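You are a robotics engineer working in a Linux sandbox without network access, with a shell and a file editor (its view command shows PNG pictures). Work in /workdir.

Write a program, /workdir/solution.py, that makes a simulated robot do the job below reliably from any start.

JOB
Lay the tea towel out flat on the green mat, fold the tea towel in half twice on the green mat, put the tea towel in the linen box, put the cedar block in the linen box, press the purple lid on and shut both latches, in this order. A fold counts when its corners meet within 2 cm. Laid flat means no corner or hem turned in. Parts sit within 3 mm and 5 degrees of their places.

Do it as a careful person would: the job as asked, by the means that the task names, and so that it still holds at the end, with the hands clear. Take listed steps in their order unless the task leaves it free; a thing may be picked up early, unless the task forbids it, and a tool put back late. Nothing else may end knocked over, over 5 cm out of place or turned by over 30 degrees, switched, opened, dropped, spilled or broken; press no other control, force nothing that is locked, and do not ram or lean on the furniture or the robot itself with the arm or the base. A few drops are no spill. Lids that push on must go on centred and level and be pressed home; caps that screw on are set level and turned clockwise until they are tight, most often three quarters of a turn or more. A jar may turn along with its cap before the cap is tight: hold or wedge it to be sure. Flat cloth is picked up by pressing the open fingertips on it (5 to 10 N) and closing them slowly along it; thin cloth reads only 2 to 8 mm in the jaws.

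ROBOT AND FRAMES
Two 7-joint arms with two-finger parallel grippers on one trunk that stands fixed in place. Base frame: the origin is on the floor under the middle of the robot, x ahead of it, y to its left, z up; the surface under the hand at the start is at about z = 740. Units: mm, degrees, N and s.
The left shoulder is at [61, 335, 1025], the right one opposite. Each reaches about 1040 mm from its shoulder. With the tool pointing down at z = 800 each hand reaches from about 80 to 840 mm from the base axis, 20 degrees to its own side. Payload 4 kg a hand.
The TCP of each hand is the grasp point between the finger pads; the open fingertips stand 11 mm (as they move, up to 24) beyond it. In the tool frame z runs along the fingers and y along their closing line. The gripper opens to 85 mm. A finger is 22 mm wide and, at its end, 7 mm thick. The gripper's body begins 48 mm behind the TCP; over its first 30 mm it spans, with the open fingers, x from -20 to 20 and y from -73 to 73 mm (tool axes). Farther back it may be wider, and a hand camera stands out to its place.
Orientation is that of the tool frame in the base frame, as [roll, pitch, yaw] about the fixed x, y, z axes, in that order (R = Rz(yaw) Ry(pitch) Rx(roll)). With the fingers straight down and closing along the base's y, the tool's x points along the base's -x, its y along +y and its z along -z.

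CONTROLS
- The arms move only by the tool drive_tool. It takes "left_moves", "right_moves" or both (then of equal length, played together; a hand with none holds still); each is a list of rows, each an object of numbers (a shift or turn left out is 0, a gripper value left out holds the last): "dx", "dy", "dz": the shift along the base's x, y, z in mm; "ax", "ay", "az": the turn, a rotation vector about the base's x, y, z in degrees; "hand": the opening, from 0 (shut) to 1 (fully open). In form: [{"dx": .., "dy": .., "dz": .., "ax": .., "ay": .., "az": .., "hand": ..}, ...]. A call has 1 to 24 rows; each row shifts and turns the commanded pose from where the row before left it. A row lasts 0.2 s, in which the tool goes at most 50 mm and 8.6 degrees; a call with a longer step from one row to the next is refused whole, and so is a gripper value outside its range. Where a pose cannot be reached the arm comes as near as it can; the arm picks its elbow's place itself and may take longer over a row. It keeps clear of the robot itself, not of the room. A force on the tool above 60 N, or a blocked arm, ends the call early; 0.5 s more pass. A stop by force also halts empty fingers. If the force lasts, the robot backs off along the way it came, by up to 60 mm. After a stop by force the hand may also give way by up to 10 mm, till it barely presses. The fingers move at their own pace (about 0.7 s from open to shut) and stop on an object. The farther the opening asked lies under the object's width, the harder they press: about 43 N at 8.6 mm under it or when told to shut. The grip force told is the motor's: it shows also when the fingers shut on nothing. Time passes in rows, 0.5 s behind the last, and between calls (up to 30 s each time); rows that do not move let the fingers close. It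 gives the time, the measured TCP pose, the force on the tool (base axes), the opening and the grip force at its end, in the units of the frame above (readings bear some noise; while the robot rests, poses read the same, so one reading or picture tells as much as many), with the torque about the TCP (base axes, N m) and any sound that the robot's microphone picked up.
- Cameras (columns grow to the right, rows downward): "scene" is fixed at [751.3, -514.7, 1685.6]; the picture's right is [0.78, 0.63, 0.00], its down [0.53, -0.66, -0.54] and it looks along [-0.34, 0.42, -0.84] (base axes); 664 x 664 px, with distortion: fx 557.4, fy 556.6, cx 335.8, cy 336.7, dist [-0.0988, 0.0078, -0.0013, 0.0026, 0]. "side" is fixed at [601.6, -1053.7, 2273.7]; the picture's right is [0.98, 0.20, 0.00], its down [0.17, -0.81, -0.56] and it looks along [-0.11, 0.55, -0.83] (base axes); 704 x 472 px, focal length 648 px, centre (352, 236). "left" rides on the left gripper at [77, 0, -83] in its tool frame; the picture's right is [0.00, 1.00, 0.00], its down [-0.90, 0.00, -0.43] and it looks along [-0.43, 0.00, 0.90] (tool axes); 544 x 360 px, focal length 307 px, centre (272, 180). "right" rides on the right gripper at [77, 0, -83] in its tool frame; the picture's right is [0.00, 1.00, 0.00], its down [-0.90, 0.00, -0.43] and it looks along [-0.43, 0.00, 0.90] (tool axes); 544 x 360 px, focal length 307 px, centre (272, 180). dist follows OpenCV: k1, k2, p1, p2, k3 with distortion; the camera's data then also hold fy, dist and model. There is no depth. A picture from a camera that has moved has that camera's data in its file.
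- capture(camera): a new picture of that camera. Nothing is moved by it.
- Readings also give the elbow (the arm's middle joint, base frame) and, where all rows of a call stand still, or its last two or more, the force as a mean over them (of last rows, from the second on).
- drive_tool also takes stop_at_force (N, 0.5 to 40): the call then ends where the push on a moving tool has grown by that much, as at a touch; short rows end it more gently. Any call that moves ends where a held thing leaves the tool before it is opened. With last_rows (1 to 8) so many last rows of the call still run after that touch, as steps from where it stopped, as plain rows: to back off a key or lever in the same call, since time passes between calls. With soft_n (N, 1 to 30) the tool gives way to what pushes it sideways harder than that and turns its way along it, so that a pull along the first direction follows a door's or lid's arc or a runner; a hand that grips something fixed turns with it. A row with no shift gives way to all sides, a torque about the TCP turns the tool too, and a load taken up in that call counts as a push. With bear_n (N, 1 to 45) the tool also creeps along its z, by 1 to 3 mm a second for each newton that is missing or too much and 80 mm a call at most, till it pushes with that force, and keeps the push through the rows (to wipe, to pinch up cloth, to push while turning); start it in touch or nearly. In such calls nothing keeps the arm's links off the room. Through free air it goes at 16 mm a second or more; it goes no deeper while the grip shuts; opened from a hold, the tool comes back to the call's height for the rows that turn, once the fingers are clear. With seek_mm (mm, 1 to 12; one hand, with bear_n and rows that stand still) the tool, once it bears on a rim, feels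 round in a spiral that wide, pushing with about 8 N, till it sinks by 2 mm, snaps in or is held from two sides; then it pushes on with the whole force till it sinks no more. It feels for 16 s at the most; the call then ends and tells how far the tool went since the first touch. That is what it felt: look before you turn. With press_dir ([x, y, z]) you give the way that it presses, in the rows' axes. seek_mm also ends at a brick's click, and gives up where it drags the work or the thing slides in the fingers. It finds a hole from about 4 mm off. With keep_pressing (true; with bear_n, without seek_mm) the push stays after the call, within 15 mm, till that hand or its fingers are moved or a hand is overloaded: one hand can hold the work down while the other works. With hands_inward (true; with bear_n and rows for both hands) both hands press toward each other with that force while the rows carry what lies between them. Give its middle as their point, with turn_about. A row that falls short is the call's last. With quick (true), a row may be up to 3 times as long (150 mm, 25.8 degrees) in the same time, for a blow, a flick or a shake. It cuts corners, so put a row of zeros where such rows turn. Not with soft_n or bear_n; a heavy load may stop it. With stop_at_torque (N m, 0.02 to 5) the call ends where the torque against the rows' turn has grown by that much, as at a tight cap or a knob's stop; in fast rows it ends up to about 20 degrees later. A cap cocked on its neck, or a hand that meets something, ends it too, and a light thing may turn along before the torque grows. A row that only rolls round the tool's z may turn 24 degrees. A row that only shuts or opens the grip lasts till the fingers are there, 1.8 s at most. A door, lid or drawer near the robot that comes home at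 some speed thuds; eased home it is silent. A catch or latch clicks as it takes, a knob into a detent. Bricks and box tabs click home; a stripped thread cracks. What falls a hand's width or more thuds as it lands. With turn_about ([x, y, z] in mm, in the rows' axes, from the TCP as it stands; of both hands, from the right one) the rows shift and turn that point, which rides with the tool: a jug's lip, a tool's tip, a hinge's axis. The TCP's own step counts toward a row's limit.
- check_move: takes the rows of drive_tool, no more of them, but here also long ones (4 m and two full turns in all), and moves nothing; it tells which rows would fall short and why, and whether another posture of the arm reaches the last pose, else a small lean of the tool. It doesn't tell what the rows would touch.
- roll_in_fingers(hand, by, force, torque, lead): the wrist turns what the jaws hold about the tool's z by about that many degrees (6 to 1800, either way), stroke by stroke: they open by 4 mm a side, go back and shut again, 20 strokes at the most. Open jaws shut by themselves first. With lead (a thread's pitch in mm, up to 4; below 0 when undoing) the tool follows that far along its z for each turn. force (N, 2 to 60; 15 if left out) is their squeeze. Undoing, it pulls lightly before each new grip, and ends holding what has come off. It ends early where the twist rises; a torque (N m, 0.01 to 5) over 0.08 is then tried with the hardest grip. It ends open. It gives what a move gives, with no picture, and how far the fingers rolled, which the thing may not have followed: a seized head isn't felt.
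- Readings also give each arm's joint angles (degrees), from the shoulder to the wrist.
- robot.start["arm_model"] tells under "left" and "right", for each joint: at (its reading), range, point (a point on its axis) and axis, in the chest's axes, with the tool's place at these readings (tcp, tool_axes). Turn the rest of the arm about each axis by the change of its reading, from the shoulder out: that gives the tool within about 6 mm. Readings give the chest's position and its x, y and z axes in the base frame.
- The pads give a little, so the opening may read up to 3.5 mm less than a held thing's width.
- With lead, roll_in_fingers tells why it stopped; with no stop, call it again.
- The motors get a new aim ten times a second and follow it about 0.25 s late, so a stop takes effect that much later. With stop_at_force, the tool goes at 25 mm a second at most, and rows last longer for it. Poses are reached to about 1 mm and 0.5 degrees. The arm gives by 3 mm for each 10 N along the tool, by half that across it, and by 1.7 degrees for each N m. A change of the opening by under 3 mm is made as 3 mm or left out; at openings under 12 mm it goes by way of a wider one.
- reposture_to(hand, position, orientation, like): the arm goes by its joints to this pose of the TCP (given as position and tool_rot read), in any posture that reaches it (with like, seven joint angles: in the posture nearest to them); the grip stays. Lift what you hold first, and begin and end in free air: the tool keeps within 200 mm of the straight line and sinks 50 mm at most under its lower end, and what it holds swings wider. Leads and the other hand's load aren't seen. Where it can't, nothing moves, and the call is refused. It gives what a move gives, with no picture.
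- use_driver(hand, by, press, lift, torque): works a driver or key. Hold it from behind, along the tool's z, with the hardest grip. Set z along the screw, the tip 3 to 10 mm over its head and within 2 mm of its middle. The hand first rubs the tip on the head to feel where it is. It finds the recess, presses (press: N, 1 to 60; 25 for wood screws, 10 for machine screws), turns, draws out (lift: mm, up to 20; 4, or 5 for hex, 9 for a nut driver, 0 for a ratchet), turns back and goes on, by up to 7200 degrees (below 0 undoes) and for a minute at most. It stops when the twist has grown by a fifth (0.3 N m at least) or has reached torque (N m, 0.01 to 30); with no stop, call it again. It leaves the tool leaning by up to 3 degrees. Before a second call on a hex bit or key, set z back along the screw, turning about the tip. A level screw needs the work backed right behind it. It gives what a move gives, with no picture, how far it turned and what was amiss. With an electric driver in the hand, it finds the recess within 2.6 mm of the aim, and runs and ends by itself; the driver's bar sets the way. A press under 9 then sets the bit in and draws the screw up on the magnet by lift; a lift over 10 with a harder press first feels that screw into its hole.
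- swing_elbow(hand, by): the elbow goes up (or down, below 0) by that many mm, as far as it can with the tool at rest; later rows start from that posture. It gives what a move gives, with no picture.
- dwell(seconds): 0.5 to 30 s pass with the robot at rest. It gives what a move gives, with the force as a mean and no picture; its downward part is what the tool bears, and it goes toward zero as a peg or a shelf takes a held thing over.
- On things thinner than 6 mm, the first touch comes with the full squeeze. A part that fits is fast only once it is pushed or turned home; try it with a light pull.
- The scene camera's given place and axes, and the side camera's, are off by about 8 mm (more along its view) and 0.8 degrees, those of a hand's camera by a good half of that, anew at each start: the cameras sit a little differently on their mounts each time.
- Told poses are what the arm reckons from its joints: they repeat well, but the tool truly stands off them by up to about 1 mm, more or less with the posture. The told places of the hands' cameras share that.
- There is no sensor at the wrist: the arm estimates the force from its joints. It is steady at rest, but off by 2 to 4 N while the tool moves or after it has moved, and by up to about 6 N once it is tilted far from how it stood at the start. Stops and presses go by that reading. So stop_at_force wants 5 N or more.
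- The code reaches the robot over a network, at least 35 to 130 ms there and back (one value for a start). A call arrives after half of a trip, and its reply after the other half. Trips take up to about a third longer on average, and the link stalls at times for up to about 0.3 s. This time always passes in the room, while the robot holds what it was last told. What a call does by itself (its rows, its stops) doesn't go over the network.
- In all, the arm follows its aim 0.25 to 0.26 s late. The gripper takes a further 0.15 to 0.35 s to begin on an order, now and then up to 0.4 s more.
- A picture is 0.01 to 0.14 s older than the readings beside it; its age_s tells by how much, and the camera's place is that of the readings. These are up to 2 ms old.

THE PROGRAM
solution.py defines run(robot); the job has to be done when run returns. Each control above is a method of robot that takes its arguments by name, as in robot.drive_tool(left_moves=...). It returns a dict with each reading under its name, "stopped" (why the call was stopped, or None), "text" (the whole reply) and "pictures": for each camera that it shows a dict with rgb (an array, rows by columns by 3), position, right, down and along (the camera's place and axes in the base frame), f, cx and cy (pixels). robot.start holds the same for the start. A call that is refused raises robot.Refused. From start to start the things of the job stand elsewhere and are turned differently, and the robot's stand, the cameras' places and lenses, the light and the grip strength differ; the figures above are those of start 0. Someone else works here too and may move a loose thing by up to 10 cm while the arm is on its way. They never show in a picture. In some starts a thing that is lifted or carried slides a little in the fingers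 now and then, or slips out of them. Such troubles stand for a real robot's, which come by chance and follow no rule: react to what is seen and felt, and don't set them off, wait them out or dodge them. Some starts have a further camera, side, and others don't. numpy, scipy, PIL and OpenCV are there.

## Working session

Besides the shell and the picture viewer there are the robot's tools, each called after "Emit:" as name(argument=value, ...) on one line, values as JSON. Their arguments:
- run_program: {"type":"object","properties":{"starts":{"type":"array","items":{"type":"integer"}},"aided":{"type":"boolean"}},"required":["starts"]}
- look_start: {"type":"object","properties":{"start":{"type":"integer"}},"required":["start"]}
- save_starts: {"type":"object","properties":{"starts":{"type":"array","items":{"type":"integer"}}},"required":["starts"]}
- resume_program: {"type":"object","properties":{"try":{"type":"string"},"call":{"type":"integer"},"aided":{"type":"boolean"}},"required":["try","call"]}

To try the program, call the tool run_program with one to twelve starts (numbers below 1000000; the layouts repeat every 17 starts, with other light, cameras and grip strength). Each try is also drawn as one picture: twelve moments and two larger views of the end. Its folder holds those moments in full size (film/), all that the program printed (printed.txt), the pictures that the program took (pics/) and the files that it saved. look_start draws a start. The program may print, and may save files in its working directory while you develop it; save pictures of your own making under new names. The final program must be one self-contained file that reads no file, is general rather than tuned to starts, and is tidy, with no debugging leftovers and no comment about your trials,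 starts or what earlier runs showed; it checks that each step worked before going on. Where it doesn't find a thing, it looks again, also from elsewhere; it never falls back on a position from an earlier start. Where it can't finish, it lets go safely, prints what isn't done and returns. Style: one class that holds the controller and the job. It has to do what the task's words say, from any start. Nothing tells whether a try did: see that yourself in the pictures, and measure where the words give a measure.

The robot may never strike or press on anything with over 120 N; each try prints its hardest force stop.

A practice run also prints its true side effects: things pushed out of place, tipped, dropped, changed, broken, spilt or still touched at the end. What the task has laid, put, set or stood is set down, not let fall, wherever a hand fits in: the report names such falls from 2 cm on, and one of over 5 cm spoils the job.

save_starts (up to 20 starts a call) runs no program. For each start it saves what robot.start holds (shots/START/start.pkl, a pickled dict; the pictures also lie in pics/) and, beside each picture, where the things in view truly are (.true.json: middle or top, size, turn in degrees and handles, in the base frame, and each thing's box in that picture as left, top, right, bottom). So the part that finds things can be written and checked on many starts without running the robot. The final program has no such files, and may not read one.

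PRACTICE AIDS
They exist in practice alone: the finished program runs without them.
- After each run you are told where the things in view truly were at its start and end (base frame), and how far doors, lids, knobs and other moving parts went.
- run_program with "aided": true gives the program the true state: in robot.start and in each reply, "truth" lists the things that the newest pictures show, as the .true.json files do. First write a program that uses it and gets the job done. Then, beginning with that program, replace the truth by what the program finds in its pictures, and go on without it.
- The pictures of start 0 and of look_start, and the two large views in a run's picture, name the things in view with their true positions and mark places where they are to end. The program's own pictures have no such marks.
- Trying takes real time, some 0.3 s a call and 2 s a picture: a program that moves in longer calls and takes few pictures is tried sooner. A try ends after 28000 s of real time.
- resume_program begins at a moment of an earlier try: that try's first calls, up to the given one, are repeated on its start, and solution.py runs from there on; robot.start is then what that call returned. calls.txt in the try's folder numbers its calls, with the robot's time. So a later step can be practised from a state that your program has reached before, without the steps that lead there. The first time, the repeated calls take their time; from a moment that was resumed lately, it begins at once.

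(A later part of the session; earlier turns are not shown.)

```bash
cd /workdir; cat src/00_head.py src/10_arms.py src/20_eyes.py src/30_mat.py
```

```text
"""Spreads and folds a tea towel, packs it into the linen box with a cedar block and latches the lid.

A pose is an array [x, y, z, yaw, lean_x, lean_y]. With yaw 0 the fingers close along the base's y
and the hand camera looks ahead; the lean (degrees) tips the fingers from straight down toward x and y.
Pictures are judged by their tone: warmth (log R/B), greenness and log brightness, all against the table.
"""
import itertools
import math

import cv2
import numpy as np
from scipy import ndimage
from scipy.optimize import least_squares
from scipy.spatial.transform import Rotation

SIDE = {'left': 1, 'right': -1}
TABLE_Z = 740.0
MAT_Z = TABLE_Z + 3
MAT_SIZE = (320.0, 450.0)
CAMERA_AT = np.array([77.0, 0.0, -83.0])
CAMERA_DIP = 25.5
UPPER_ARM, FOREARM, WRIST_TO_TCP = 420.8, 314.4, 309.5
TOWEL_SIZE, PINCH_WIDTH = np.array([392.0, 275.0]), 44.0
SWEEPS = {1: (48.0, 1.0), 2: (48.0, 2.0), 4: (57.0, 4.0)}   # by layers: the opening, and the inner finger's height
LEAST_SPAN, SPLAY = 100.0, 31.0   # the hands come this near each other when their wrists lean this far apart
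BLOCK_SIZE, BOX_SIZE = (50.0, 30.0, 18.0), (282.0, 212.0)
LID_SIZE, LID_ROUNDING, HANDLE_SIZE, HANDLE_HEIGHT = (290.0, 220.0), 42.0, (124.0, 26.0), 13.5
RIM_Z, LID_HOME_Z, LATCH_Z = TABLE_Z + 70, TABLE_Z + 71, TABLE_Z + 45
LATCH_REACH, LATCH_SHUT = 181.0, 156.0


class Unfinished(Exception):
    """A step of the job could not be done."""


def unit(v):
    v = np.asarray(v, float)
    return v / (np.linalg.norm(v) + 1e-12)


def norm(v):
    return float(np.linalg.norm(v))


def heading(v):
    return math.degrees(math.atan2(v[1], v[0]))


def toward(degrees):
    return np.array([math.cos(math.radians(degrees)), math.sin(math.radians(degrees))])


def wrap(degrees, period=360.0):
    return (degrees + period / 2) % period - period / 2


def turn2(degrees):
    return np.column_stack([toward(degrees), toward(degrees + 90)])


def tool_axes(yaw, lean):
    tip = Rotation.from_rotvec([lean[1], -lean[0], 0], degrees=True)
    return (tip * Rotation.from_euler('z', yaw, degrees=True)).as_matrix() @ np.diag([-1.0, 1.0, -1.0])


def other(hand):
    return 'right' if hand == 'left' else 'left'


def finger_length(width):
    """How far the fingertips stand beyond the TCP at an opening."""
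    return float(np.interp(width, (0, 20, 36, 44, 60, 85), (24.1, 23.9, 22.8, 21.8, 19, 11)))


def shifted(pose, dx=0.0, dy=0.0, dz=0.0):
    return pose + [dx, dy, dz, 0, 0, 0]


class Job:
    """The controller of both arms, the eyes, and the steps of the job."""

    def __init__(self, robot):
        self.robot = robot
        self.now = robot.start
        self.shoulder = {hand: np.add(robot.start['arm_model'][hand]['point'][1], robot.start['chest position'])
                         for hand in SIDE}
        self.white = {}
        self.mount_error = {}
        self.mat = None
        self.mat_size = np.array(MAT_SIZE)
        self.places = {}
        self.first_pictures = []
        self.last_picture = None
        self.unfurlings = 0

    def say(self, *words):
        print(*words)

    # ---------------------------------------------------------------- arms

    def pose(self, hand):
        """The measured pose, with the yaw counted as the wrist is wound."""
        place = np.array(self.now[hand + '_position'], float)
        axes = Rotation.from_euler('xyz', self.now[hand + '_tool_rot'], degrees=True).as_matrix()
        lean = unit(axes[:2, 2]) * math.degrees(math.acos(min(1.0, -axes[2, 2])))
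        yaw = -heading(tool_axes(0, lean).T @ axes[:, 0])
        wound = self.bearing(hand, place) + SIDE[hand] * (180 - self.now[hand + '_joint angles'][6])
        return np.r_[place, wound + wrap(yaw - wound), lean]

    def opening(self, hand):
        return self.now[hand + '_gripper_width']

    def force(self, hand):
        return np.array(self.now[hand + '_ft_force'], float)

    def bearing(self, hand, place):
        return heading(np.asarray(place)[:2] - self.shoulder[hand][:2])

    def winding(self, hand, place, yaw):
        """How far the wrist stands from the middle of its range at this yaw."""
        return wrap(yaw - self.bearing(hand, place) - SIDE[hand] * 175)

    def reaches(self, hand, place, lean):
        fingers = tool_axes(0, lean)[:, 2]
        span = np.asarray(place) - WRIST_TO_TCP * fingers - self.shoulder[hand]
        length = norm(span)
        if not 258 < length < 718:
            return False
        rise = math.atan2(span[2], norm(span[:2])) - math.acos(
            (length ** 2 + FOREARM ** 2 - UPPER_ARM ** 2) / (2 * length * FOREARM))
        forearm = np.r_[unit(span[:2]) * math.cos(rise), math.sin(rise)]
        return forearm @ fingers > math.cos(math.radians(110))

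    def least_lean(self, hand, place, way=None, most=60, base=0.0):
        """The lean nearest to `base`, along `way` from it, with which the hand reaches the place, or None."""
        way = toward(self.bearing(hand, place)) if way is None else way
        for degrees in sorted(range(-most, most + 1, 2), key=abs):
            if self.reaches(hand, place, base + way * degrees):
                return base + way * degrees
        return None

    def aim(self, hand, place, yaw, lean=None):
        """A pose at the place; without a lean it leans as little as the arm's reach allows."""
        if lean is None:
            lean = self.least_lean(hand, place)
        if lean is None:
            raise Unfinished('a place is out of reach')
        return np.r_[place, self.bearing(hand, place) + SIDE[hand] * 175 + self.winding(hand, place, yaw), lean]

    def drive(self, rows, **options):
        """Plays rows, given by hand; tells whether nothing stopped them."""
        self.now = self.robot.drive_tool(**{hand + '_moves': part for hand, part in rows.items()}, **options)
        return not self.now['stopped']

    def move(self, ways, opening=None, step=45.0, settle=0, **options):
        """Moves hands together through their poses; tells whether they all arrived."""
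        ways = {hand: np.atleast_2d(np.array(way, float)) for hand, way in ways.items()}
        paths = {hand: [self.pose(hand)] for hand in ways}
        for leg in range(max(map(len, ways.values()))):
            change = {hand: way[min(leg, len(way) - 1)] - paths[hand][-1] for hand, way in ways.items()}
            count = max(math.ceil(max(norm(c[:3]) / step, norm(c[3:]) / 8, 0.01)) for c in change.values())
            for hand, path in paths.items():
                path += [path[-1] + change[hand] * (k + 1) / count for k in range(count)]
        for path in paths.values():
            path += [path[-1]] * settle
        for first in range(0, len(path) - 1, 24):
            parts = {hand: path[first:first + 25] for hand, path in paths.items()}
            rows = {hand: [self.row(a, b) for a, b in zip(part, part[1:])] for hand, part in parts.items()}
            for hand in rows:
                width = opening.get(hand) if isinstance(opening, dict) else opening
                if width is not None:
                    rows[hand][0]['hand'] = min(1.0, width / 85)
            if not (self.drive(rows, **options) and all(self.is_at(hand, part[-1]) for hand, part in parts.items())):
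                return False
        return True

    def is_at(self, hand, pose):
        error = self.pose(hand) - pose
        return norm(error[:3]) < 10 and norm(error[3:]) < 5

    @staticmethod
    def row(a, b):
        turn = Rotation.from_matrix(tool_axes(b[3], b[4:]) @ tool_axes(a[3], a[4:]).T).as_rotvec(degrees=True)
        return dict(zip(('dx', 'dy', 'dz', 'ax', 'ay', 'az'), map(float, (*(b - a)[:3], *turn))))

    def travel(self, ways, **options):
        """Moves through free air; a hand that falls short is sent on once more."""
        if self.move(ways, **options):
            return True
        ends = {hand: np.atleast_2d(way)[-1] for hand, way in ways.items()}
        return all([self.move({hand: end}) for hand, end in ends.items()])

    def lift(self, hands, height, **options):
        return self.move({hand: shifted(self.pose(hand), dz=height) for hand in hands}, **options)

    def grip(self, hands, width):
        self.drive({hand: [{'hand': min(1.0, width / 85)}] for hand in hands})

    def rest_pose(self, hand):
        """A pose out at the side that leaves room for the other arm."""
        return self.aim(hand, [430, SIDE[hand] * 600, TABLE_Z + 250], SIDE[hand] * 200)

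    def above(self, hand, pose, height):
        """A pose over the given one, drawn toward the middle of the arm's reach as far as that asks."""
        over = shifted(pose, dz=height)
        way = toward(self.bearing(hand, pose)) * (-10 if norm(pose[:2] - self.shoulder[hand][:2]) > 400 else 10)
        for _ in range(15):
            if not self.reaches(hand, over[:3], over[4:]):
                over[:2] += way
        return over

    def level(self, hand):
        """The pose that the hand has, lifted to a height at which it clears all that is on the table."""
        pose = self.pose(hand)
        return self.above(hand, pose, max(0.0, TABLE_Z + 150 - pose[2]))

    def send(self, poses, loaded=False, **options):
        """Takes hands to poses over all that is on the table."""
        self.raise_elbows(poses)
        for _ in range(2):
            for hand, pose in poses.items():
                if self.leans_back(hand) and not loaded:
                    self.unwind(hand, self.aim(hand, [450, SIDE[hand] * 335, TABLE_Z + 230], pose[3]))
            arrived = self.travel({hand: [self.level(hand), pose] for hand, pose in poses.items()}, **options)
            poses = {hand: pose for hand, pose in poses.items() if self.leans_back(hand) and (not arrived or pose[2] < TABLE_Z + 180)}
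            if loaded or not poses:
                break
        return arrived

    def raise_elbows(self, hands, most=45):
        """Brings up elbows that have swung inward, where they are in the other arm's way."""
        for hand in hands:
            if self.now[hand + '_joint angles'][2] > most:
                before = self.now[hand + '_joint angles'], self.now[hand + '_elbow']
                self.now = self.robot.swing_elbow(hand=hand, by=200)
                self.say('ELBOW', hand, *before, self.now[hand + '_joint angles'], self.now[hand + '_elbow'], self.now['stopped'])

    def leans_back(self, hand):
        """Whether the upper arm has swung behind the shoulder, from where the hand cannot get down to the table."""
        return self.now[hand + '_joint angles'][1] < -25

    def go(self, poses, **options):
        """Sends hands to poses; a hand without a pose makes room."""
        return self.send({hand: poses.get(hand, self.rest_pose(hand)) for hand in SIDE}, **options)

    def at_tip(self, hand, tip, yaw, lean, width):
        """The pose that puts the point between the fingertips at `tip`."""
        return self.aim(hand, np.asarray(tip, float) - finger_length(width) * tool_axes(yaw, lean)[:, 2], yaw, lean)

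    def nearer_hand(self, place):
        return 'left' if place[1] > -60 else 'right'

    def unwind(self, hand, pose):
        """Takes the arm to a pose in its working posture: elbow up and ahead, the wrist wound as the yaw says."""
        self.travel({hand: self.above(hand, self.pose(hand), max(0.0, pose[2] - self.pose(hand)[2]))})
        turn = Rotation.from_matrix(tool_axes(pose[3], pose[4:])).as_euler('xyz', degrees=True)
        like = [-SIDE[hand] * self.bearing(hand, pose), 25, 0, 100, 0, 70, 5 - SIDE[hand] * self.winding(hand, pose, pose[3])]
        self.say('unwind', hand, self.now[hand + '_joint angles'], like)
        try:
            self.now = self.robot.reposture_to(hand=hand, position=pose[:3].tolist(), orientation=turn.tolist(), like=like)
        except self.robot.Refused:
            self.say('refused')
            self.travel({hand: pose})
        self.say('unwound', self.now[hand + '_joint angles'])
    # ---------------------------------------------------------------- eyes

    def view_pose(self, hand, point, height, yaw, tilt=0.0):
        """The pose from which the hand's camera, `height` above the point, sees it clear of the fingers."""
        lean = toward(yaw) * (tilt - CAMERA_DIP)
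        back = toward(yaw) * height * math.tan(math.radians(10 - tilt))
        camera = np.asarray(point, float) + np.r_[back, height]
        return self.aim(hand, camera - tool_axes(yaw, lean) @ CAMERA_AT, yaw, lean)

    def shoot(self, camera):
        self.last_picture = self.develop(camera, self.robot.capture(camera=camera)['pictures'][camera])
        return self.last_picture

    def develop(self, camera, picture):
        """Adds the tone to a picture, and the mask of the pixels that the fingers leave free."""
        log = np.log(cv2.GaussianBlur(picture['rgb'].astype(np.float32), (0, 0), 0.7) + 4)
        tone = np.dstack([log[..., 0] - log[..., 2], log[..., 1] - (log[..., 0] + log[..., 2]) / 2, log.mean(2)])
        picture = dict(picture, camera=camera, tone=tone, free=np.ones(tone.shape[:2], np.uint8))
        if camera in SIDE:
            pose, half = self.pose(camera), self.opening(camera) / 2
            axes = tool_axes(pose[3], pose[4:])
            for side in (-1, 1):
                for block in ([(14, -4, 13, finger_length(2 * half) + 2), (15, -4, 16, -20)], [(22, -2, 24, -12), (22, -half, 72 - half, -50)]):
                    corners = [[x, side * (half + y), z] for reach, *ys, z in block for x in (-reach, reach) for y in ys]
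                    outline = self.project(picture, pose[:3] + np.array(corners) @ axes.T)
                    cv2.fillConvexPoly(picture['free'], cv2.convexHull(outline.astype(np.int32)), 0)
        if camera not in self.white:
            pale = tone[(np.abs(tone[..., 0]) < 0.25) & (np.abs(tone[..., 1]) < 0.1) & (tone[..., 2] > 4)]
            self.white[camera] = np.median(pale, 0) if len(pale) > 500 else np.array([0, 0, 4.7])
        return picture

    def camera_frame(self, picture):
        """The camera's place and axes, set right by the measured error of its mount."""
        axes = np.column_stack([picture['right'], picture['down'], picture['along']])
        error = self.mount_error.get(picture['camera'], np.zeros(6))
        return picture['position'] + axes @ error[:3], axes @ Rotation.from_rotvec(error[3:], degrees=True).as_matrix()

    @staticmethod
    def lens(picture):
        matrix = np.array([[picture['f'], 0, picture['cx'] - 0.5],
                           [0, picture.get('fy', picture['f']), picture['cy'] - 0.5], [0, 0, 1]])
        return matrix, np.array(picture.get('dist', np.zeros(5)), float)

    def project(self, picture, points):
        place, axes = self.camera_frame(picture)
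        seen = (np.reshape(points, (-1, 3)) - place) @ axes
        x, y = np.clip(seen[:, :2] / np.maximum(seen[:, 2:], 1e-3), -1.5, 1.5).T
        matrix, (k1, k2, p1, p2, k3) = self.lens(picture)
        r2 = x * x + y * y
        gain = 1 + r2 * (k1 + r2 * (k2 + r2 * k3))
        bent = np.column_stack([x * gain + 2 * p1 * x * y + p2 * (r2 + 2 * x * x),
                                y * gain + p1 * (r2 + 2 * y * y) + 2 * p2 * x * y])
        return bent * np.diag(matrix)[:2] + matrix[:2, 2]

    def rays(self, picture, pixels):
        flat = cv2.undistortPoints(np.reshape(pixels, (-1, 1, 2)).astype(float), *self.lens(picture))[:, 0]
        return np.column_stack([flat, np.ones(len(flat))]) @ self.camera_frame(picture)[1].T

    def on_plane(self, picture, pixels, z):
        """Where the rays of the pixels meet the level plane at z."""
        place, rays = self.camera_frame(picture)[0], self.rays(picture, pixels)
        return (place + rays * ((z - place[2]) / rays[:, 2:]))[:, :2]

    def sample(self, picture, xy, z):
        """The tone at points (an array of rows by columns by 2) of a level plane, and which of them are in view."""
        pixels = self.project(picture, np.dstack([xy, np.full(xy.shape[:2], z)]))
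        pixels = pixels.reshape(xy.shape).astype(np.float32)
        tone = cv2.remap(picture['tone'], pixels, None, cv2.INTER_LINEAR, borderMode=cv2.BORDER_REPLICATE)
        seen = cv2.remap(picture['free'], pixels, None, cv2.INTER_NEAREST) > 0
        return tone - self.white[picture['camera']], seen

    @staticmethod
    def grid(middle, half, pitch=1.0):
        """Points of the plane round the middle; the first index runs along x, the second along y."""
        xs, ys = (m + np.arange(-h, h + pitch / 2, pitch) for m, h in zip(middle, half))
        return np.dstack(np.meshgrid(xs, ys, indexing='ij'))

    @staticmethod
    def shows(kind, tone):
        """Which points have the colour of that kind of thing."""
        warm, green, bright = np.moveaxis(tone, -1, 0)
        if kind == 'mat':
            return (green > 0.14) & (warm < 0) & (warm > -0.45)
        if kind == 'stripe':
            return (warm < -0.4) & (np.abs(green) < 0.15) & (bright > -1.9)
        if kind == 'linen':
            return (warm > 0.04) & (warm < 0.25) & (np.abs(green) < 0.08) & (bright > -1.2)
        if kind == 'lid':
            return (green < -0.085) & (warm < -0.05) & (bright > -1.9)
        if kind == 'purple':
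            return (green < -0.3) & (warm < -0.1)
        if kind == 'cedar':
            return (warm > 0.4) & (green < 0.05) & (green > -0.2) & (bright > -1.9)
        return (warm > 0.5) & (green > 0.3)

    @staticmethod
    def blobs(mask, clean=3):
        """The connected parts of a mask, largest first."""
        mask = cv2.morphologyEx(mask.astype(np.uint8), cv2.MORPH_OPEN, np.ones((clean, clean), np.uint8))
        count, labels, stats, _ = cv2.connectedComponentsWithStats(mask)
        return [labels == k for k in sorted(range(1, count), key=lambda k: -stats[k, cv2.CC_STAT_AREA])[:12]]

    @staticmethod
    def rectangle(points):
        """Middle, heading of the long side, and (long, short) size of the tightest rectangle round the points."""
        middle, size, angle = cv2.minAreaRect(points.astype(np.float32))
        return np.array(middle), wrap(angle + 90 * (size[1] > size[0]), 180), np.sort(size)[::-1]

    def edge_pixels(self, picture, points, normals, z, channel, levels, reach):
        """Pixels on an edge near the points: going along the normals, a channel of the tone passes from
        about levels[0] to about levels[1]. Returns them with the indices of their points."""
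        steps = np.arange(-reach - 5, reach + 5.1, 0.5)
        tone, seen = self.sample(picture, points[:, None] + normals[:, None] * steps[:, None], z)
        share = (tone[..., channel] - levels[0]) / (levels[1] - levels[0])
        found, kept = [], []
        for k in np.flatnonzero(seen.all(1)):
            jump = np.convolve(share[k], np.r_[np.ones(8), 0, -np.ones(8)] / 8, 'same')
            at = 10 + int(np.argmax(jump[10:-10]))
            inner, outer = tone[k, at - 10:at - 5], tone[k, at + 6:at + 11]
            if abs(share[k, at - 10:at - 5].mean()) > 0.35 or abs(share[k, at + 6:at + 11].mean() - 1) > 0.35:
                continue
            low, high = self.linear(inner).mean(0), self.linear(outer).mean(0)
            mix = (self.linear(tone[k, at - 6:at + 7]) - low) @ (high - low) / norm(high - low) ** 2
            found.append(points[k] + normals[k] * (steps[at] + 0.5 * (6.5 - np.clip(mix, 0, 1).sum())))
            kept.append(k)
        found = np.reshape(found, (-1, 2))
        return self.project(picture, np.column_stack([found, np.full(len(found), z)])), np.array(kept, int)

    @staticmethod
    def linear(tone):
        """Red, green and blue of a tone."""
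        return np.exp(tone @ np.array([[0.5, 0, -0.5], [-1 / 3, 2 / 3, -1 / 3], [1, 1, 1]]))

    # ---------------------------------------------------------------- the mat, and the cameras' mounts

    def on_mat(self, x, y, z=0.0):
        """The place that lies at x, y from the mat's middle, along its sides, and z over it."""
        return np.r_[self.mat[:2] + turn2(self.mat[2]) @ [x, y], MAT_Z + z]

    def mat_coordinates(self, xy):
        return (np.asarray(xy)[..., :2] - self.mat[:2]) @ turn2(self.mat[2])

    def spot_mat(self, pictures):
        xy = self.grid((500, 0), (400, 600), 4)
        green = np.zeros(xy.shape[:2], bool)
        for picture in pictures:
            tone, seen = self.sample(picture, xy, MAT_Z)
            green |= self.shows('mat', tone) & seen
        for blob in self.blobs(green)[:1]:
            middle, angle, size = self.rectangle(xy[blob])
            if np.all(np.abs(size[::-1] - MAT_SIZE) < 60):
                return np.r_[middle, wrap(angle - 90, 180)]
        return None

    def find_mat(self):
        pictures = [self.develop(camera, picture) for camera, picture in self.robot.start['pictures'].items()]
        self.mat = self.spot_mat(pictures)
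        self.first_pictures = pictures
        for hand in SIDE:
            if self.now[hand + '_joint angles'][6] < 0:
                self.unwind(hand, self.aim(hand, [400, SIDE[hand] * 430, TABLE_Z + 270], SIDE[hand] * 180))
        for x in (420, 320, 540):
            if self.mat is None:
                self.travel({hand: self.view_pose(hand, [x, side * 220, MAT_Z], 440, 180) for hand, side in SIDE.items()})
                self.mat = self.spot_mat([self.shoot(hand) for hand in SIDE])
        if self.mat is None:
            raise Unfinished('the green mat was not found')

    def calibrate(self):
        """Looks at the mat's edges from several sides and fits its place and the errors of both camera mounts."""
        pictures = []
        for x, y, height, yaw, tilt in ((50, 210, 330, 30, 25), (0, 190, 300, 95, 0), (0, 240, 420, 180, 0),
                                        (0, 170, 260, 250, 25)):
            self.travel({hand: self.view_pose(hand, self.on_mat(x, side * y), height, side * yaw, tilt)
                         for hand, side in SIDE.items()}, opening=0)
            pictures += [self.shoot(hand) for hand in SIDE]
        for reach in (30, 8, 4):
            self.fit_mat(pictures, reach)
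        for hand in SIDE:
            ring = self.mat_edge(12)[0][None]
            samples = [self.sample(picture, ring, TABLE_Z) for picture in pictures if picture['camera'] == hand]
            self.white[hand] = self.white[hand] + np.median(np.vstack([tone[seen] for tone, seen in samples]), 0)

    def mat_edge(self, outside=0.0):
        """Points round the mat, their outward normals, and the same normals in the mat's axes."""
        points, normals = [], []
        for normal in np.array([[1, 0], [-1, 0], [0, 1], [0, -1]]):
            across = np.abs(normal[::-1])
            for place in np.arange(12 - across @ self.mat_size / 2, across @ self.mat_size / 2 - 12, 10):
                points.append(normal * (self.mat_size / 2 + outside) + across * place)
                normals.append(normal)
        turn = turn2(self.mat[2]).T
        return self.mat[:2] + np.array(points) @ turn, np.array(normals) @ turn, np.array(normals)

    def fit_mat(self, pictures, reach):
        points, normals, sides = self.mat_edge()
        edges = [(picture, *self.edge_pixels(picture, points, normals, MAT_Z, 1, (0.27, 0), reach))
                 for picture in pictures]
        edges = [edge for edge in edges if len(edge[2])]
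        if sum(len(kept) for _, _, kept in edges) < 100:
            raise Unfinished("the mat's edges do not show")

        def misses(guess):
            self.mat, self.mat_size = guess[:3], guess[3:5]
            self.mount_error = dict(zip(SIDE, guess[5:].reshape(2, 6)))
            off = [((self.mat_coordinates(self.on_plane(picture, pixels, MAT_Z)) - sides[kept] * self.mat_size / 2)
                    * sides[kept]).sum(1) for picture, pixels, kept in edges]
            return np.concatenate(off + [self.mat_size - MAT_SIZE, guess[5:] * np.tile(np.repeat([0.3, 3], 3), 2)])

        first = np.r_[self.mat, self.mat_size, *(self.mount_error.get(hand, np.zeros(6)) for hand in SIDE)]
        self.misfit = misses(least_squares(misses, first, loss='soft_l1', x_scale='jac').x)
```

```bash
cd /workdir; cat src/40_towelsee.py src/50_cloth.py
```

```text
    # ---------------------------------------------------------------- seeing the towel

    def over_mat(self, xy, margin=0.0):
        return np.all(np.abs(self.mat_coordinates(xy)) < self.mat_size / 2 - margin, axis=-1)

    def see_towel(self, picture, middle, half, z=MAT_Z + 2):
        """The towel in a picture, as a dict of its maps, outline, area, tips and bare corners; None if it isn't there."""
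        xy = self.grid(middle, half)
        tone, seen = self.sample(picture, xy, z)
        stripe = self.shows('stripe', tone) & seen
        pale = np.abs(tone[..., 1] + 0.015) < 0.135
        cloth = np.where(self.over_mat(xy, 4), pale, self.shows('linen', cv2.GaussianBlur(tone, (0, 0), 1.2)) | stripe) & seen
        cloth = cv2.morphologyEx(cloth.astype(np.uint8), cv2.MORPH_CLOSE, cv2.getStructuringElement(cv2.MORPH_ELLIPSE, (9, 9)))
        parts = [part for part in self.blobs(cloth) if part.sum() > 3000 and (part & stripe).sum() > 150]
        if not parts:
            return None
        cloth = ndimage.binary_fill_holes(parts[0])
        outline = max(cv2.findContours(cloth.astype(np.uint8), cv2.RETR_EXTERNAL, cv2.CHAIN_APPROX_NONE)[0], key=len)[:, 0, ::-1]
        seen[[0, -1]] = seen[:, [0, -1]] = False
        to_stripe = ndimage.distance_transform_edt(~ndimage.binary_opening(stripe & cloth, np.ones((2, 2))))
        towel = dict(xy=xy, tone=tone, cloth=cloth, area=float(cloth.sum()), middle=xy[cloth].mean(0), outline=xy[tuple(outline.T)],
                     to_stripe=to_stripe[tuple(outline.T)], hidden=ndimage.distance_transform_edt(seen)[tuple(outline.T)] < 4)
        towel['tips'] = self.tips(towel)
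        towel['corners'] = self.see_corners(picture, middle, half, z)
        return towel

    def tips(self, towel):
        """The sharp points of the outline, best first. Each has its place, the way into the cloth
        and a score that is high where it looks like a corner: white, at a hem's width from the stripes."""
        line = ndimage.gaussian_filter1d(towel['outline'], 1.5, axis=0, mode='wrap')
        run = np.r_[0, np.cumsum(np.linalg.norm(np.diff(line, axis=0, append=line[:1]), axis=1))]

        def along(distance):
            return np.column_stack([np.interp(run[:-1] + distance, run[:-1], line[:, k], period=run[-1]) for k in (0, 1)])

        ahead, behind = along(24) - line, along(-24) - line
        turning = np.sign(np.sum(line[:, 0] * np.roll(line[:, 1], -1) - line[:, 1] * np.roll(line[:, 0], -1)))
        angle = np.degrees(turning * (np.arctan2(*behind.T[::-1]) - np.arctan2(*ahead.T[::-1]))) % 360
        sharpest = (angle == ndimage.minimum_filter1d(angle, 31, mode='wrap')) & (angle < 148) & ~towel['hidden']
        found = []
        for k in np.flatnonzero(sharpest):
            score = np.interp(angle[k], (100, 140), (1, 0)) * np.interp(towel['to_stripe'][k], (5, 20, 33, 50), (0.3, 1, 1, 0.1))
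            found.append(dict(place=line[k], inward=unit(unit(ahead[k]) + unit(behind[k])), score=score))
        return sorted(found, key=lambda tip: -tip['score'])

    def see_corners(self, picture, middle, half, z):
        """The corners that lie flat and bare, best first. Each has its place, the ways of its long and its short
        edge, and a score. They are told by their pattern: a square of linen, and the stripes that end beside it."""
        xy = self.grid(middle, half)
        tone, seen = self.sample(picture, xy, z)
        warm, green = tone[..., 0], tone[..., 1]
        to_stripe = ndimage.distance_transform_edt(~ndimage.binary_opening(self.shows('stripe', tone) & seen, np.ones((2, 2))))
        maps = np.dstack([np.clip(warm, -0.04, 0.13), np.clip((-warm - np.abs(green)) / 0.45, 0, 1), seen])
        maps = cv2.GaussianBlur(maps.astype(np.float32), (0, 0), 1.3)

        def match(places, angle, turn):
            def mean(longs, shorts):
                offsets = np.array([toward(angle) * u + toward(angle + turn) * v for u in longs for v in shorts])
                at = (places[:, None] + offsets - xy[0, 0])[..., ::-1].astype(np.float32)
                return cv2.remap(maps, at, None, cv2.INTER_LINEAR).mean(1).T

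            hem, bars = (4, 10, 16, 22), (29, 41, 45, 49)
            strips = np.array([[mean([depth], hem), mean(hem, [depth])] for depth in (11, 3, -3, -11)])
            steps = (strips[:2, :, 0].min(0) - strips[2:, :, 0].max(0)) * (strips[2, :, 2] > 0.9)
            stripes = mean(bars, (5, 11, 17))[1] - mean(bars[:3], [-8])[1] - 2 * mean((8, 19), (5, 17))[1]
            return (8 * steps.min(0) + 2 * steps.mean(0)) * np.maximum(stripes, 0) / (1 + self.over_mat(places, -5))

        def best_fits(places, angles, turns):
            ways = list(itertools.product(angles, turns))
            scores = np.array([match(places, *way) for way in ways])
            return scores.max(0), [ways[k] for k in scores.argmax(0)]

        places, found = xy[::3, ::3][np.abs(to_stripe[::3, ::3] - 28) < 10], []
        if len(places):
            scores, ways = best_fits(places, range(0, 360, 10), (90, -90))
            while scores.max() > 0.12 and len(found) < 5:
                k = scores.argmax()
                near = self.grid(places[k], (3, 3), 0.5).reshape(-1, 2)
                fine, fine_ways = best_fits(near, ways[k][0] + np.arange(-8, 9, 2), ways[k][1:])
                angle, turn = fine_ways[fine.argmax()]
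                found.append(dict(place=near[fine.argmax()], long=toward(angle), short=toward(angle + turn), score=fine.max()))
                scores[np.linalg.norm(places - places[k], axis=1) < 25] = 0
        return sorted((corner for corner in found if corner['score'] > 0.2), key=lambda corner: -corner['score'])

    def middle_line(self, towel, near, angle, reach=120):
        """A point on the thin line that runs through `near` or close by, and the line's heading."""
        warm = np.clip(towel['tone'][..., 0], -0.4, 0.2)
        depth = ((cv2.GaussianBlur(warm, (0, 0), 4) - warm) * ndimage.binary_erosion(towel['cloth'], iterations=6)).astype(np.float32)

        def strength(shift, turn):
            points = near + np.array([[x, shift] for x in range(-reach, reach + 1, 3)]) @ turn2(angle + turn).T
            return ndimage.map_coordinates(depth, (points - towel['xy'][0, 0]).T, order=1).sum()

        shift, turn = max(itertools.product(np.arange(-15, 15.1, 0.5), np.arange(-8, 8.1, 0.5)), key=lambda fit: strength(*fit))
        return near + toward(angle + turn + 90) * shift, angle + turn

    @staticmethod
    def cloth_ends(towel, point, angle):
        """Where a line through the point leaves the cloth, backward and forward."""
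        points = point + np.arange(-300, 300, 0.5)[:, None] * toward(angle)
        inside = points[ndimage.map_coordinates(towel['cloth'].astype(float), (points - towel['xy'][0, 0]).T, order=1) > 0.5]
        return inside[[0, -1]] if len(inside) else np.array([point, point])

    def spot_towel(self, picture, near=None):
        """The middle of the blue stripes that lie between pale cloth, or None."""
        xy = self.grid(self.mat[:2] + [150, 0], (380, 520), 2) if near is None else self.grid(near[:2], (220, 220), 2)
        tone, seen = self.sample(picture, xy, TABLE_Z + 20)
        pale = (np.abs(tone[..., 0]) < 0.2) & (np.abs(tone[..., 1]) < 0.08) & (tone[..., 2] > -1) & seen
        between = ndimage.binary_closing(pale, np.ones((5, 5)), iterations=6)
        stripes = self.shows('stripe', tone) & between
        votes = cv2.GaussianBlur(stripes.astype(np.float32), (0, 0), 35)
        if votes.max() < 0.012:
            return None
        points = xy[stripes & (np.linalg.norm(xy - xy[np.unravel_index(votes.argmax(), votes.shape)], axis=-1) < 210)]
        return np.percentile(points, [5, 95], axis=0).mean(0)

    # ---------------------------------------------------------------- handling cloth

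    def plan_pinch(self, hand, xy, closing, swing=0.0, slants=(0, 15, -15, 30, -30)):
        """The pose at which the open fingertips stand round xy and close along the heading `closing`, with room in
        the wrist to turn on by `swing`, or None. It leans only across that line, so that both fingers touch."""
        if self.beside_box_wall(xy):
            return None
        z = (MAT_Z if self.over_mat(xy) else TABLE_Z) + 2
        plans = []
        for slant, quarter in itertools.product(slants, (90, -90)):
            yaw = closing + slant + quarter
            wound = max(abs(self.winding(hand, xy, yaw) + turn) for turn in (0, swing))
            lean = self.least_lean(hand, np.r_[xy, z + 30], toward(yaw), 24)
            if lean is not None and wound < 160:
                tip = np.r_[xy + unit(lean) * min(6, norm(lean)), z + 0.19 * norm(lean)]
                plans.append((abs(slant) + norm(lean) + 0.05 * wound, self.at_tip(hand, tip, yaw, lean, PINCH_WIDTH)))
        return min(plans, key=lambda plan: plan[0])[1] if plans else None

    def beside_box_wall(self, xy):
        """Whether a hand that comes down there would push the box."""
        box = self.places['box']
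        return abs(np.max(np.abs((xy - box[:2]) @ turn2(box[2])) - np.array(BOX_SIZE) / 2)) < 48

    def plan_corner(self, hand, corner, goal):
        """The pose that pinches a corner, closing along its long edge, and the yaw with which the hand
        then has that edge run along the heading `goal`; None if the hand can't do that."""
        swing = wrap(goal - heading(corner['long']))
        pose = self.plan_pinch(hand, corner['place'] + corner['long'] * 27 + corner['short'] * 12, heading(corner['long']), swing)
        return None if pose is None else (pose, pose[3] + swing)

    def plan_tip(self, hand, tip, goal):
        """The same for a bunched tip, taken between the fingers; `goal` is the heading for the way into the cloth."""
        swing = wrap(goal - heading(tip['inward']))
        pose = self.plan_pinch(hand, tip['place'] + tip['inward'] * 24, heading(tip['inward']) + 90, swing)
        return None if pose is None else (pose, pose[3] + swing)

    def hover(self, poses):
        """Takes the hands, opened for a pinch, over their poses."""
        self.send({hand: self.above(hand, pose, 105) for hand, pose in poses.items()}, opening=PINCH_WIDTH)

    def corners_below(self, hand, place, half):
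        return self.see_corners(self.shoot(hand), place, (half, half), MAT_Z + 2 * self.over_mat(place))

    @staticmethod
    def same_corner(corner, found, within):
        """The one of the corners found that lies like the given one, or None."""
        return next((new for new in found if norm(new['place'] - corner['place']) < within
                     and min(new['long'] @ corner['long'], new['short'] @ corner['short']) > 0.7), None)

    def corner_again(self, hand, corner, within):
        """The same corner as the hovering hand sees it now, or else as it was seen before."""
        return self.same_corner(corner, self.corners_below(hand, corner['place'], within + 60), within) or corner

    def press(self, hands, force, rows=7):
        self.drive({hand: [{}] * rows for hand in hands}, bear_n=force, press_dir=[0, 0, -1])

    def shut(self, hands):
        """Waits till the shutting fingers squeeze."""
        for _ in range(5):
            if min(self.now[hand + '_gripper_force'] for hand in hands) < 15:
                self.drive({hand: [{'hand': 0}] for hand in hands})

    def pinch(self, poses):
        """Presses the open fingertips on the cloth, shuts them slowly along it and lifts them a little;
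        tells whether all hands hold it."""
        self.move({hand: shifted(pose, dz=6) for hand, pose in poses.items()}, opening=PINCH_WIDTH, step=25)
        self.press(poses, 7)
        widths = [*np.arange(PINCH_WIDTH, 12, -6), 0]
        rows = [{'dx': 0.3 * (-1) ** k, 'dz': finger_length(b) - finger_length(a), 'hand': float(b / 85)}
                for k, (a, b) in enumerate(zip(widths, widths[1:]))]
        self.drive({hand: rows + [{}] * 3 for hand in poses})
        self.shut(poses)
        self.trace('pinched', poses)
        self.lift(poses, 15, step=8)
        self.trace('lifted', poses)
        return all(map(self.holds_cloth, poses))

    def pinch_firmly(self, poses, inward):
        """Pinches; a hand that comes up empty tries again, farther along its way into the cloth."""
        for depth in (0, 7, 14):
            if self.pinch({hand: shifted(pose, *inward[hand] * depth) for hand, pose in poses.items()}):
                return True
            poses = {hand: pose for hand, pose in poses.items() if not self.holds_cloth(hand)}
            self.lift(poses, 10)
            self.grip(poses, PINCH_WIDTH)
        return False

    def plan_sweep(self, hand, edge, inward, layers, stance):
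        """Poses, each with its opening, in which the inner finger rests on so many layers of cloth while the outer
        one slides over the mat and gathers their edge. The hand has about the yaw of `stance`, and that part of
        its lean which lies along the edge. It rises later than the shutting fingers lengthen, since they may lag."""
        width, rise = SWEEPS[layers]
        yaw = stance[0] + wrap(heading(inward) + 90 - stance[0], 180)
        along = toward(yaw)
        across = self.least_lean(hand, np.r_[edge + inward * 15, MAT_Z + 24], along, 24, along * (along @ stance[1:]))
        if across is None:
            raise Unfinished("the towel's edge is out of reach")
        way = []
        for opening in (*np.arange(width, 12, -6), 0):
            half, tilt = max(opening, 6) / 2, min(rise / (max(opening, 14) + 7), 0.095)
            tip = np.r_[edge + inward * (width - 4 - half), MAT_Z + 3 + (half + 7) * tilt + 0.19 * norm(across)]
            way.append((self.at_tip(hand, tip, yaw, across + inward * math.degrees(tilt), min(width, opening + 12)), opening))
        return way

    def sweep(self, ways):
        """Moves hands and fingers through such ways."""
        self.drive({hand: [dict(self.row(a, b), hand=float(opening / 85)) for (a, _), (b, opening) in zip(way, way[1:])] + [{}] * 3
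                    for hand, way in ways.items()})
        for hand, way in ways.items():
            if abs(self.opening(hand) - way[-1][1]) > 13:
                self.grip([hand], way[-1][1])

    def gather_edge(self, edges, inward, layers):
        """Sweeps up the edge over which the hands hover, and lifts it. Where cloth is seen to stay on the mat, they
        set the edge back and, if it is a single one, sweep again. Tells whether all layers came."""
        for depth in (0, 4, -3) if layers == 1 else (0,):
            ways = {hand: self.plan_sweep(hand, edge + inward[hand] * depth, inward[hand], layers, self.pose(hand)[3:])
                    for hand, edge in edges.items()}

            def through(steps):
                return {hand: [shifted(way[-1][0], *inward[hand] * on, z) for on, z in steps] for hand, way in ways.items()}

            self.move({hand: shifted(way[0][0], dz=15) for hand, way in ways.items()}, opening=SWEEPS[layers][0], step=25)
            self.move({hand: shifted(way[0][0], dz=-3) for hand, way in ways.items()}, step=6)
            self.press(ways, 11, 5)
            self.trace('pressed', ways)
            self.sweep(ways)
            if layers == 4:
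                self.shut(ways)
            self.trace('swept', ways)
            self.travel(through([(10, 28), (32, 58)]), step=14)
            if all([self.holds_cloth(hand) and not (layers > 1 and self.layer_left(hand, edge, inward[hand], layers))
                    for hand, edge in edges.items()]):
                return True
            self.say('LAYER LEFT', [self.opening(hand) for hand in SIDE])
            self.move(through([(10, 28), (0, 3)]), step=14)
            self.sweep({hand: way[::-1] for hand, way in ways.items()})
            self.peek('back')
        return False

    def layer_left(self, hand, edge, inward, layers):
        """Whether cloth still lies where the lifted edge was, or one of the four corners dangles from the hand."""
        xy = edge + self.grid((50, 0), (45, 70)) @ turn2(heading(inward)).T
        tone, seen = self.sample(self.shoot(hand), xy, MAT_Z + 5)
        inside = seen & self.over_mat(xy, 5)
        cloth = ndimage.binary_opening(inside & ~self.shows('mat', tone), np.ones((3, 3)))
        bare = cloth.argmax(0)[inside.all(0) & cloth.any(0)][::-1]
        dangle = np.max(np.maximum.accumulate(bare) - bare, initial=0)
        self.say('covered', hand, cloth[:36].sum(), dangle)
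        if hand == 'right':
            return cloth[:36].sum() > 650
        return cloth[:36].sum() > 100 or layers == 4 and dangle > 6

    def unroll_hem(self, outward, length):
        """Lets go of a hem that lies rolled on top. The fingers open ahead only, and the rear one strokes the roll outward."""
        self.grip(SIDE, 13)
        steps = [(5, 22), (5, 30)] + [((length - 10) / 4, 30)] * 4
        self.drive({hand: [{'dx': float(outward[0] * on), 'dy': float(outward[1] * on), 'dz': -0.5, 'hand': width / 85}
                           for on, width in steps] for hand in SIDE})
        self.peek('sprung')
        self.move({hand: self.above(hand, self.pose(hand), 110) for hand in SIDE}, step=25)

    def holds_cloth(self, hand):
        return 0.6 < self.opening(hand) < (24 if self.now[hand + '_gripper_force'] > 2 else 10)

    def span(self):
        return norm(self.pose('left')[:2] - self.pose('right')[:2])

    def draw_taut(self, longest):
        """Moves the hands apart till the cloth between them pulls, and returns their span."""
        way = unit(self.pose('left')[:2] - self.pose('right')[:2]) * max(1.0, longest - self.span()) / 2
        self.move({hand: shifted(self.pose(hand), *(side * way)) for hand, side in SIDE.items()}, step=4, stop_at_force=4)
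        self.trace('taut')
        return self.span()

    def holding(self, hand, tip, yaw, lean=0.0):
        """The pose that has the shut fingertips at `tip`, with the wrist wound to that yaw, and as near to
        that lean as the arm's reach allows."""
        lean = self.least_lean(hand, np.add(tip, [0, 0, finger_length(0)]), base=lean)
        if lean is None:
            raise Unfinished('a place is out of reach')
        return np.r_[tip - finger_length(0) * tool_axes(yaw, lean)[:, 2], yaw, lean]

    def stations(self, yaws, line, course, origin, splay=None):
        """The poses of hands that carry cloth along a course. A station is x, y, z from the origin (an x, y and
        heading); the left fingertips stand off it by half of `line`, the right ones by as much the other way.
        With `splay`, the wrists lean apart by so many degrees."""
        line = turn2(origin[2]) @ line
        return {hand: [self.holding(hand, np.r_[origin[:2] + turn2(origin[2]) @ [x, y] + SIDE[hand] * line / 2, MAT_Z + z],
                                    yaw, -SIDE[hand] * unit(line) * splay[hand] if splay else 0.0)
                       for x, y, z in course] for hand, yaw in yaws.items()}

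    def follow(self, ways, step):
        """Carries cloth through poses; hands that fall short go on from where they are. Tells whether they came
        to the end with the cloth."""
        for _ in range(4):
            arrived = self.move(ways, step=step)
            if arrived or not all(map(self.holds_cloth, ways)):
                break
            hand, way = next(iter(ways.items()))
            place = self.pose(hand)[:3]
            detours = [norm(place - a[:3]) + norm(place - b[:3]) - norm(a[:3] - b[:3]) for a, b in zip(way, way[1:])]
            ahead = int(np.argmin(detours)) + 1 if detours and min(detours) < 15 else 0
            ways = {hand: way[ahead:] for hand, way in ways.items()}
        return arrived and all(map(self.holds_cloth, ways))

    def carry(self, yaws, line, course, step=35):
        """Carries cloth along a course over the mat."""
        return self.follow(self.stations(yaws, line, course, self.mat), step)

    def release(self, hands, width=24):
        self.grip(hands, width)
        self.move({hand: self.above(hand, self.pose(hand), 90) for hand in hands}, step=25)

    def put_down(self):
        """Sets down on the mat whatever cloth the hands hold, and takes them away."""
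        hands = [hand for hand in SIDE if self.holds_cloth(hand)]
        self.say('put down', hands)
        if len(hands) == 1 and self.pose(hands[0])[2] > MAT_Z + 70:
            hand, side = hands[0], SIDE[hands[0]]
            self.send({other(hand): self.rest_pose(other(hand))})
            self.carry({hand: self.pose(hand)[3]}, (0, 0), [(0, -side * 60, self.pose(hand)[2] - MAT_Z - 24), (0, side * 150, 25)])
        elif hands:
            self.travel({hand: shifted(self.pose(hand), dz=min(0.0, MAT_Z + 50 - self.pose(hand)[2])) for hand in hands})
        self.release(hands or list(SIDE), PINCH_WIDTH)
```

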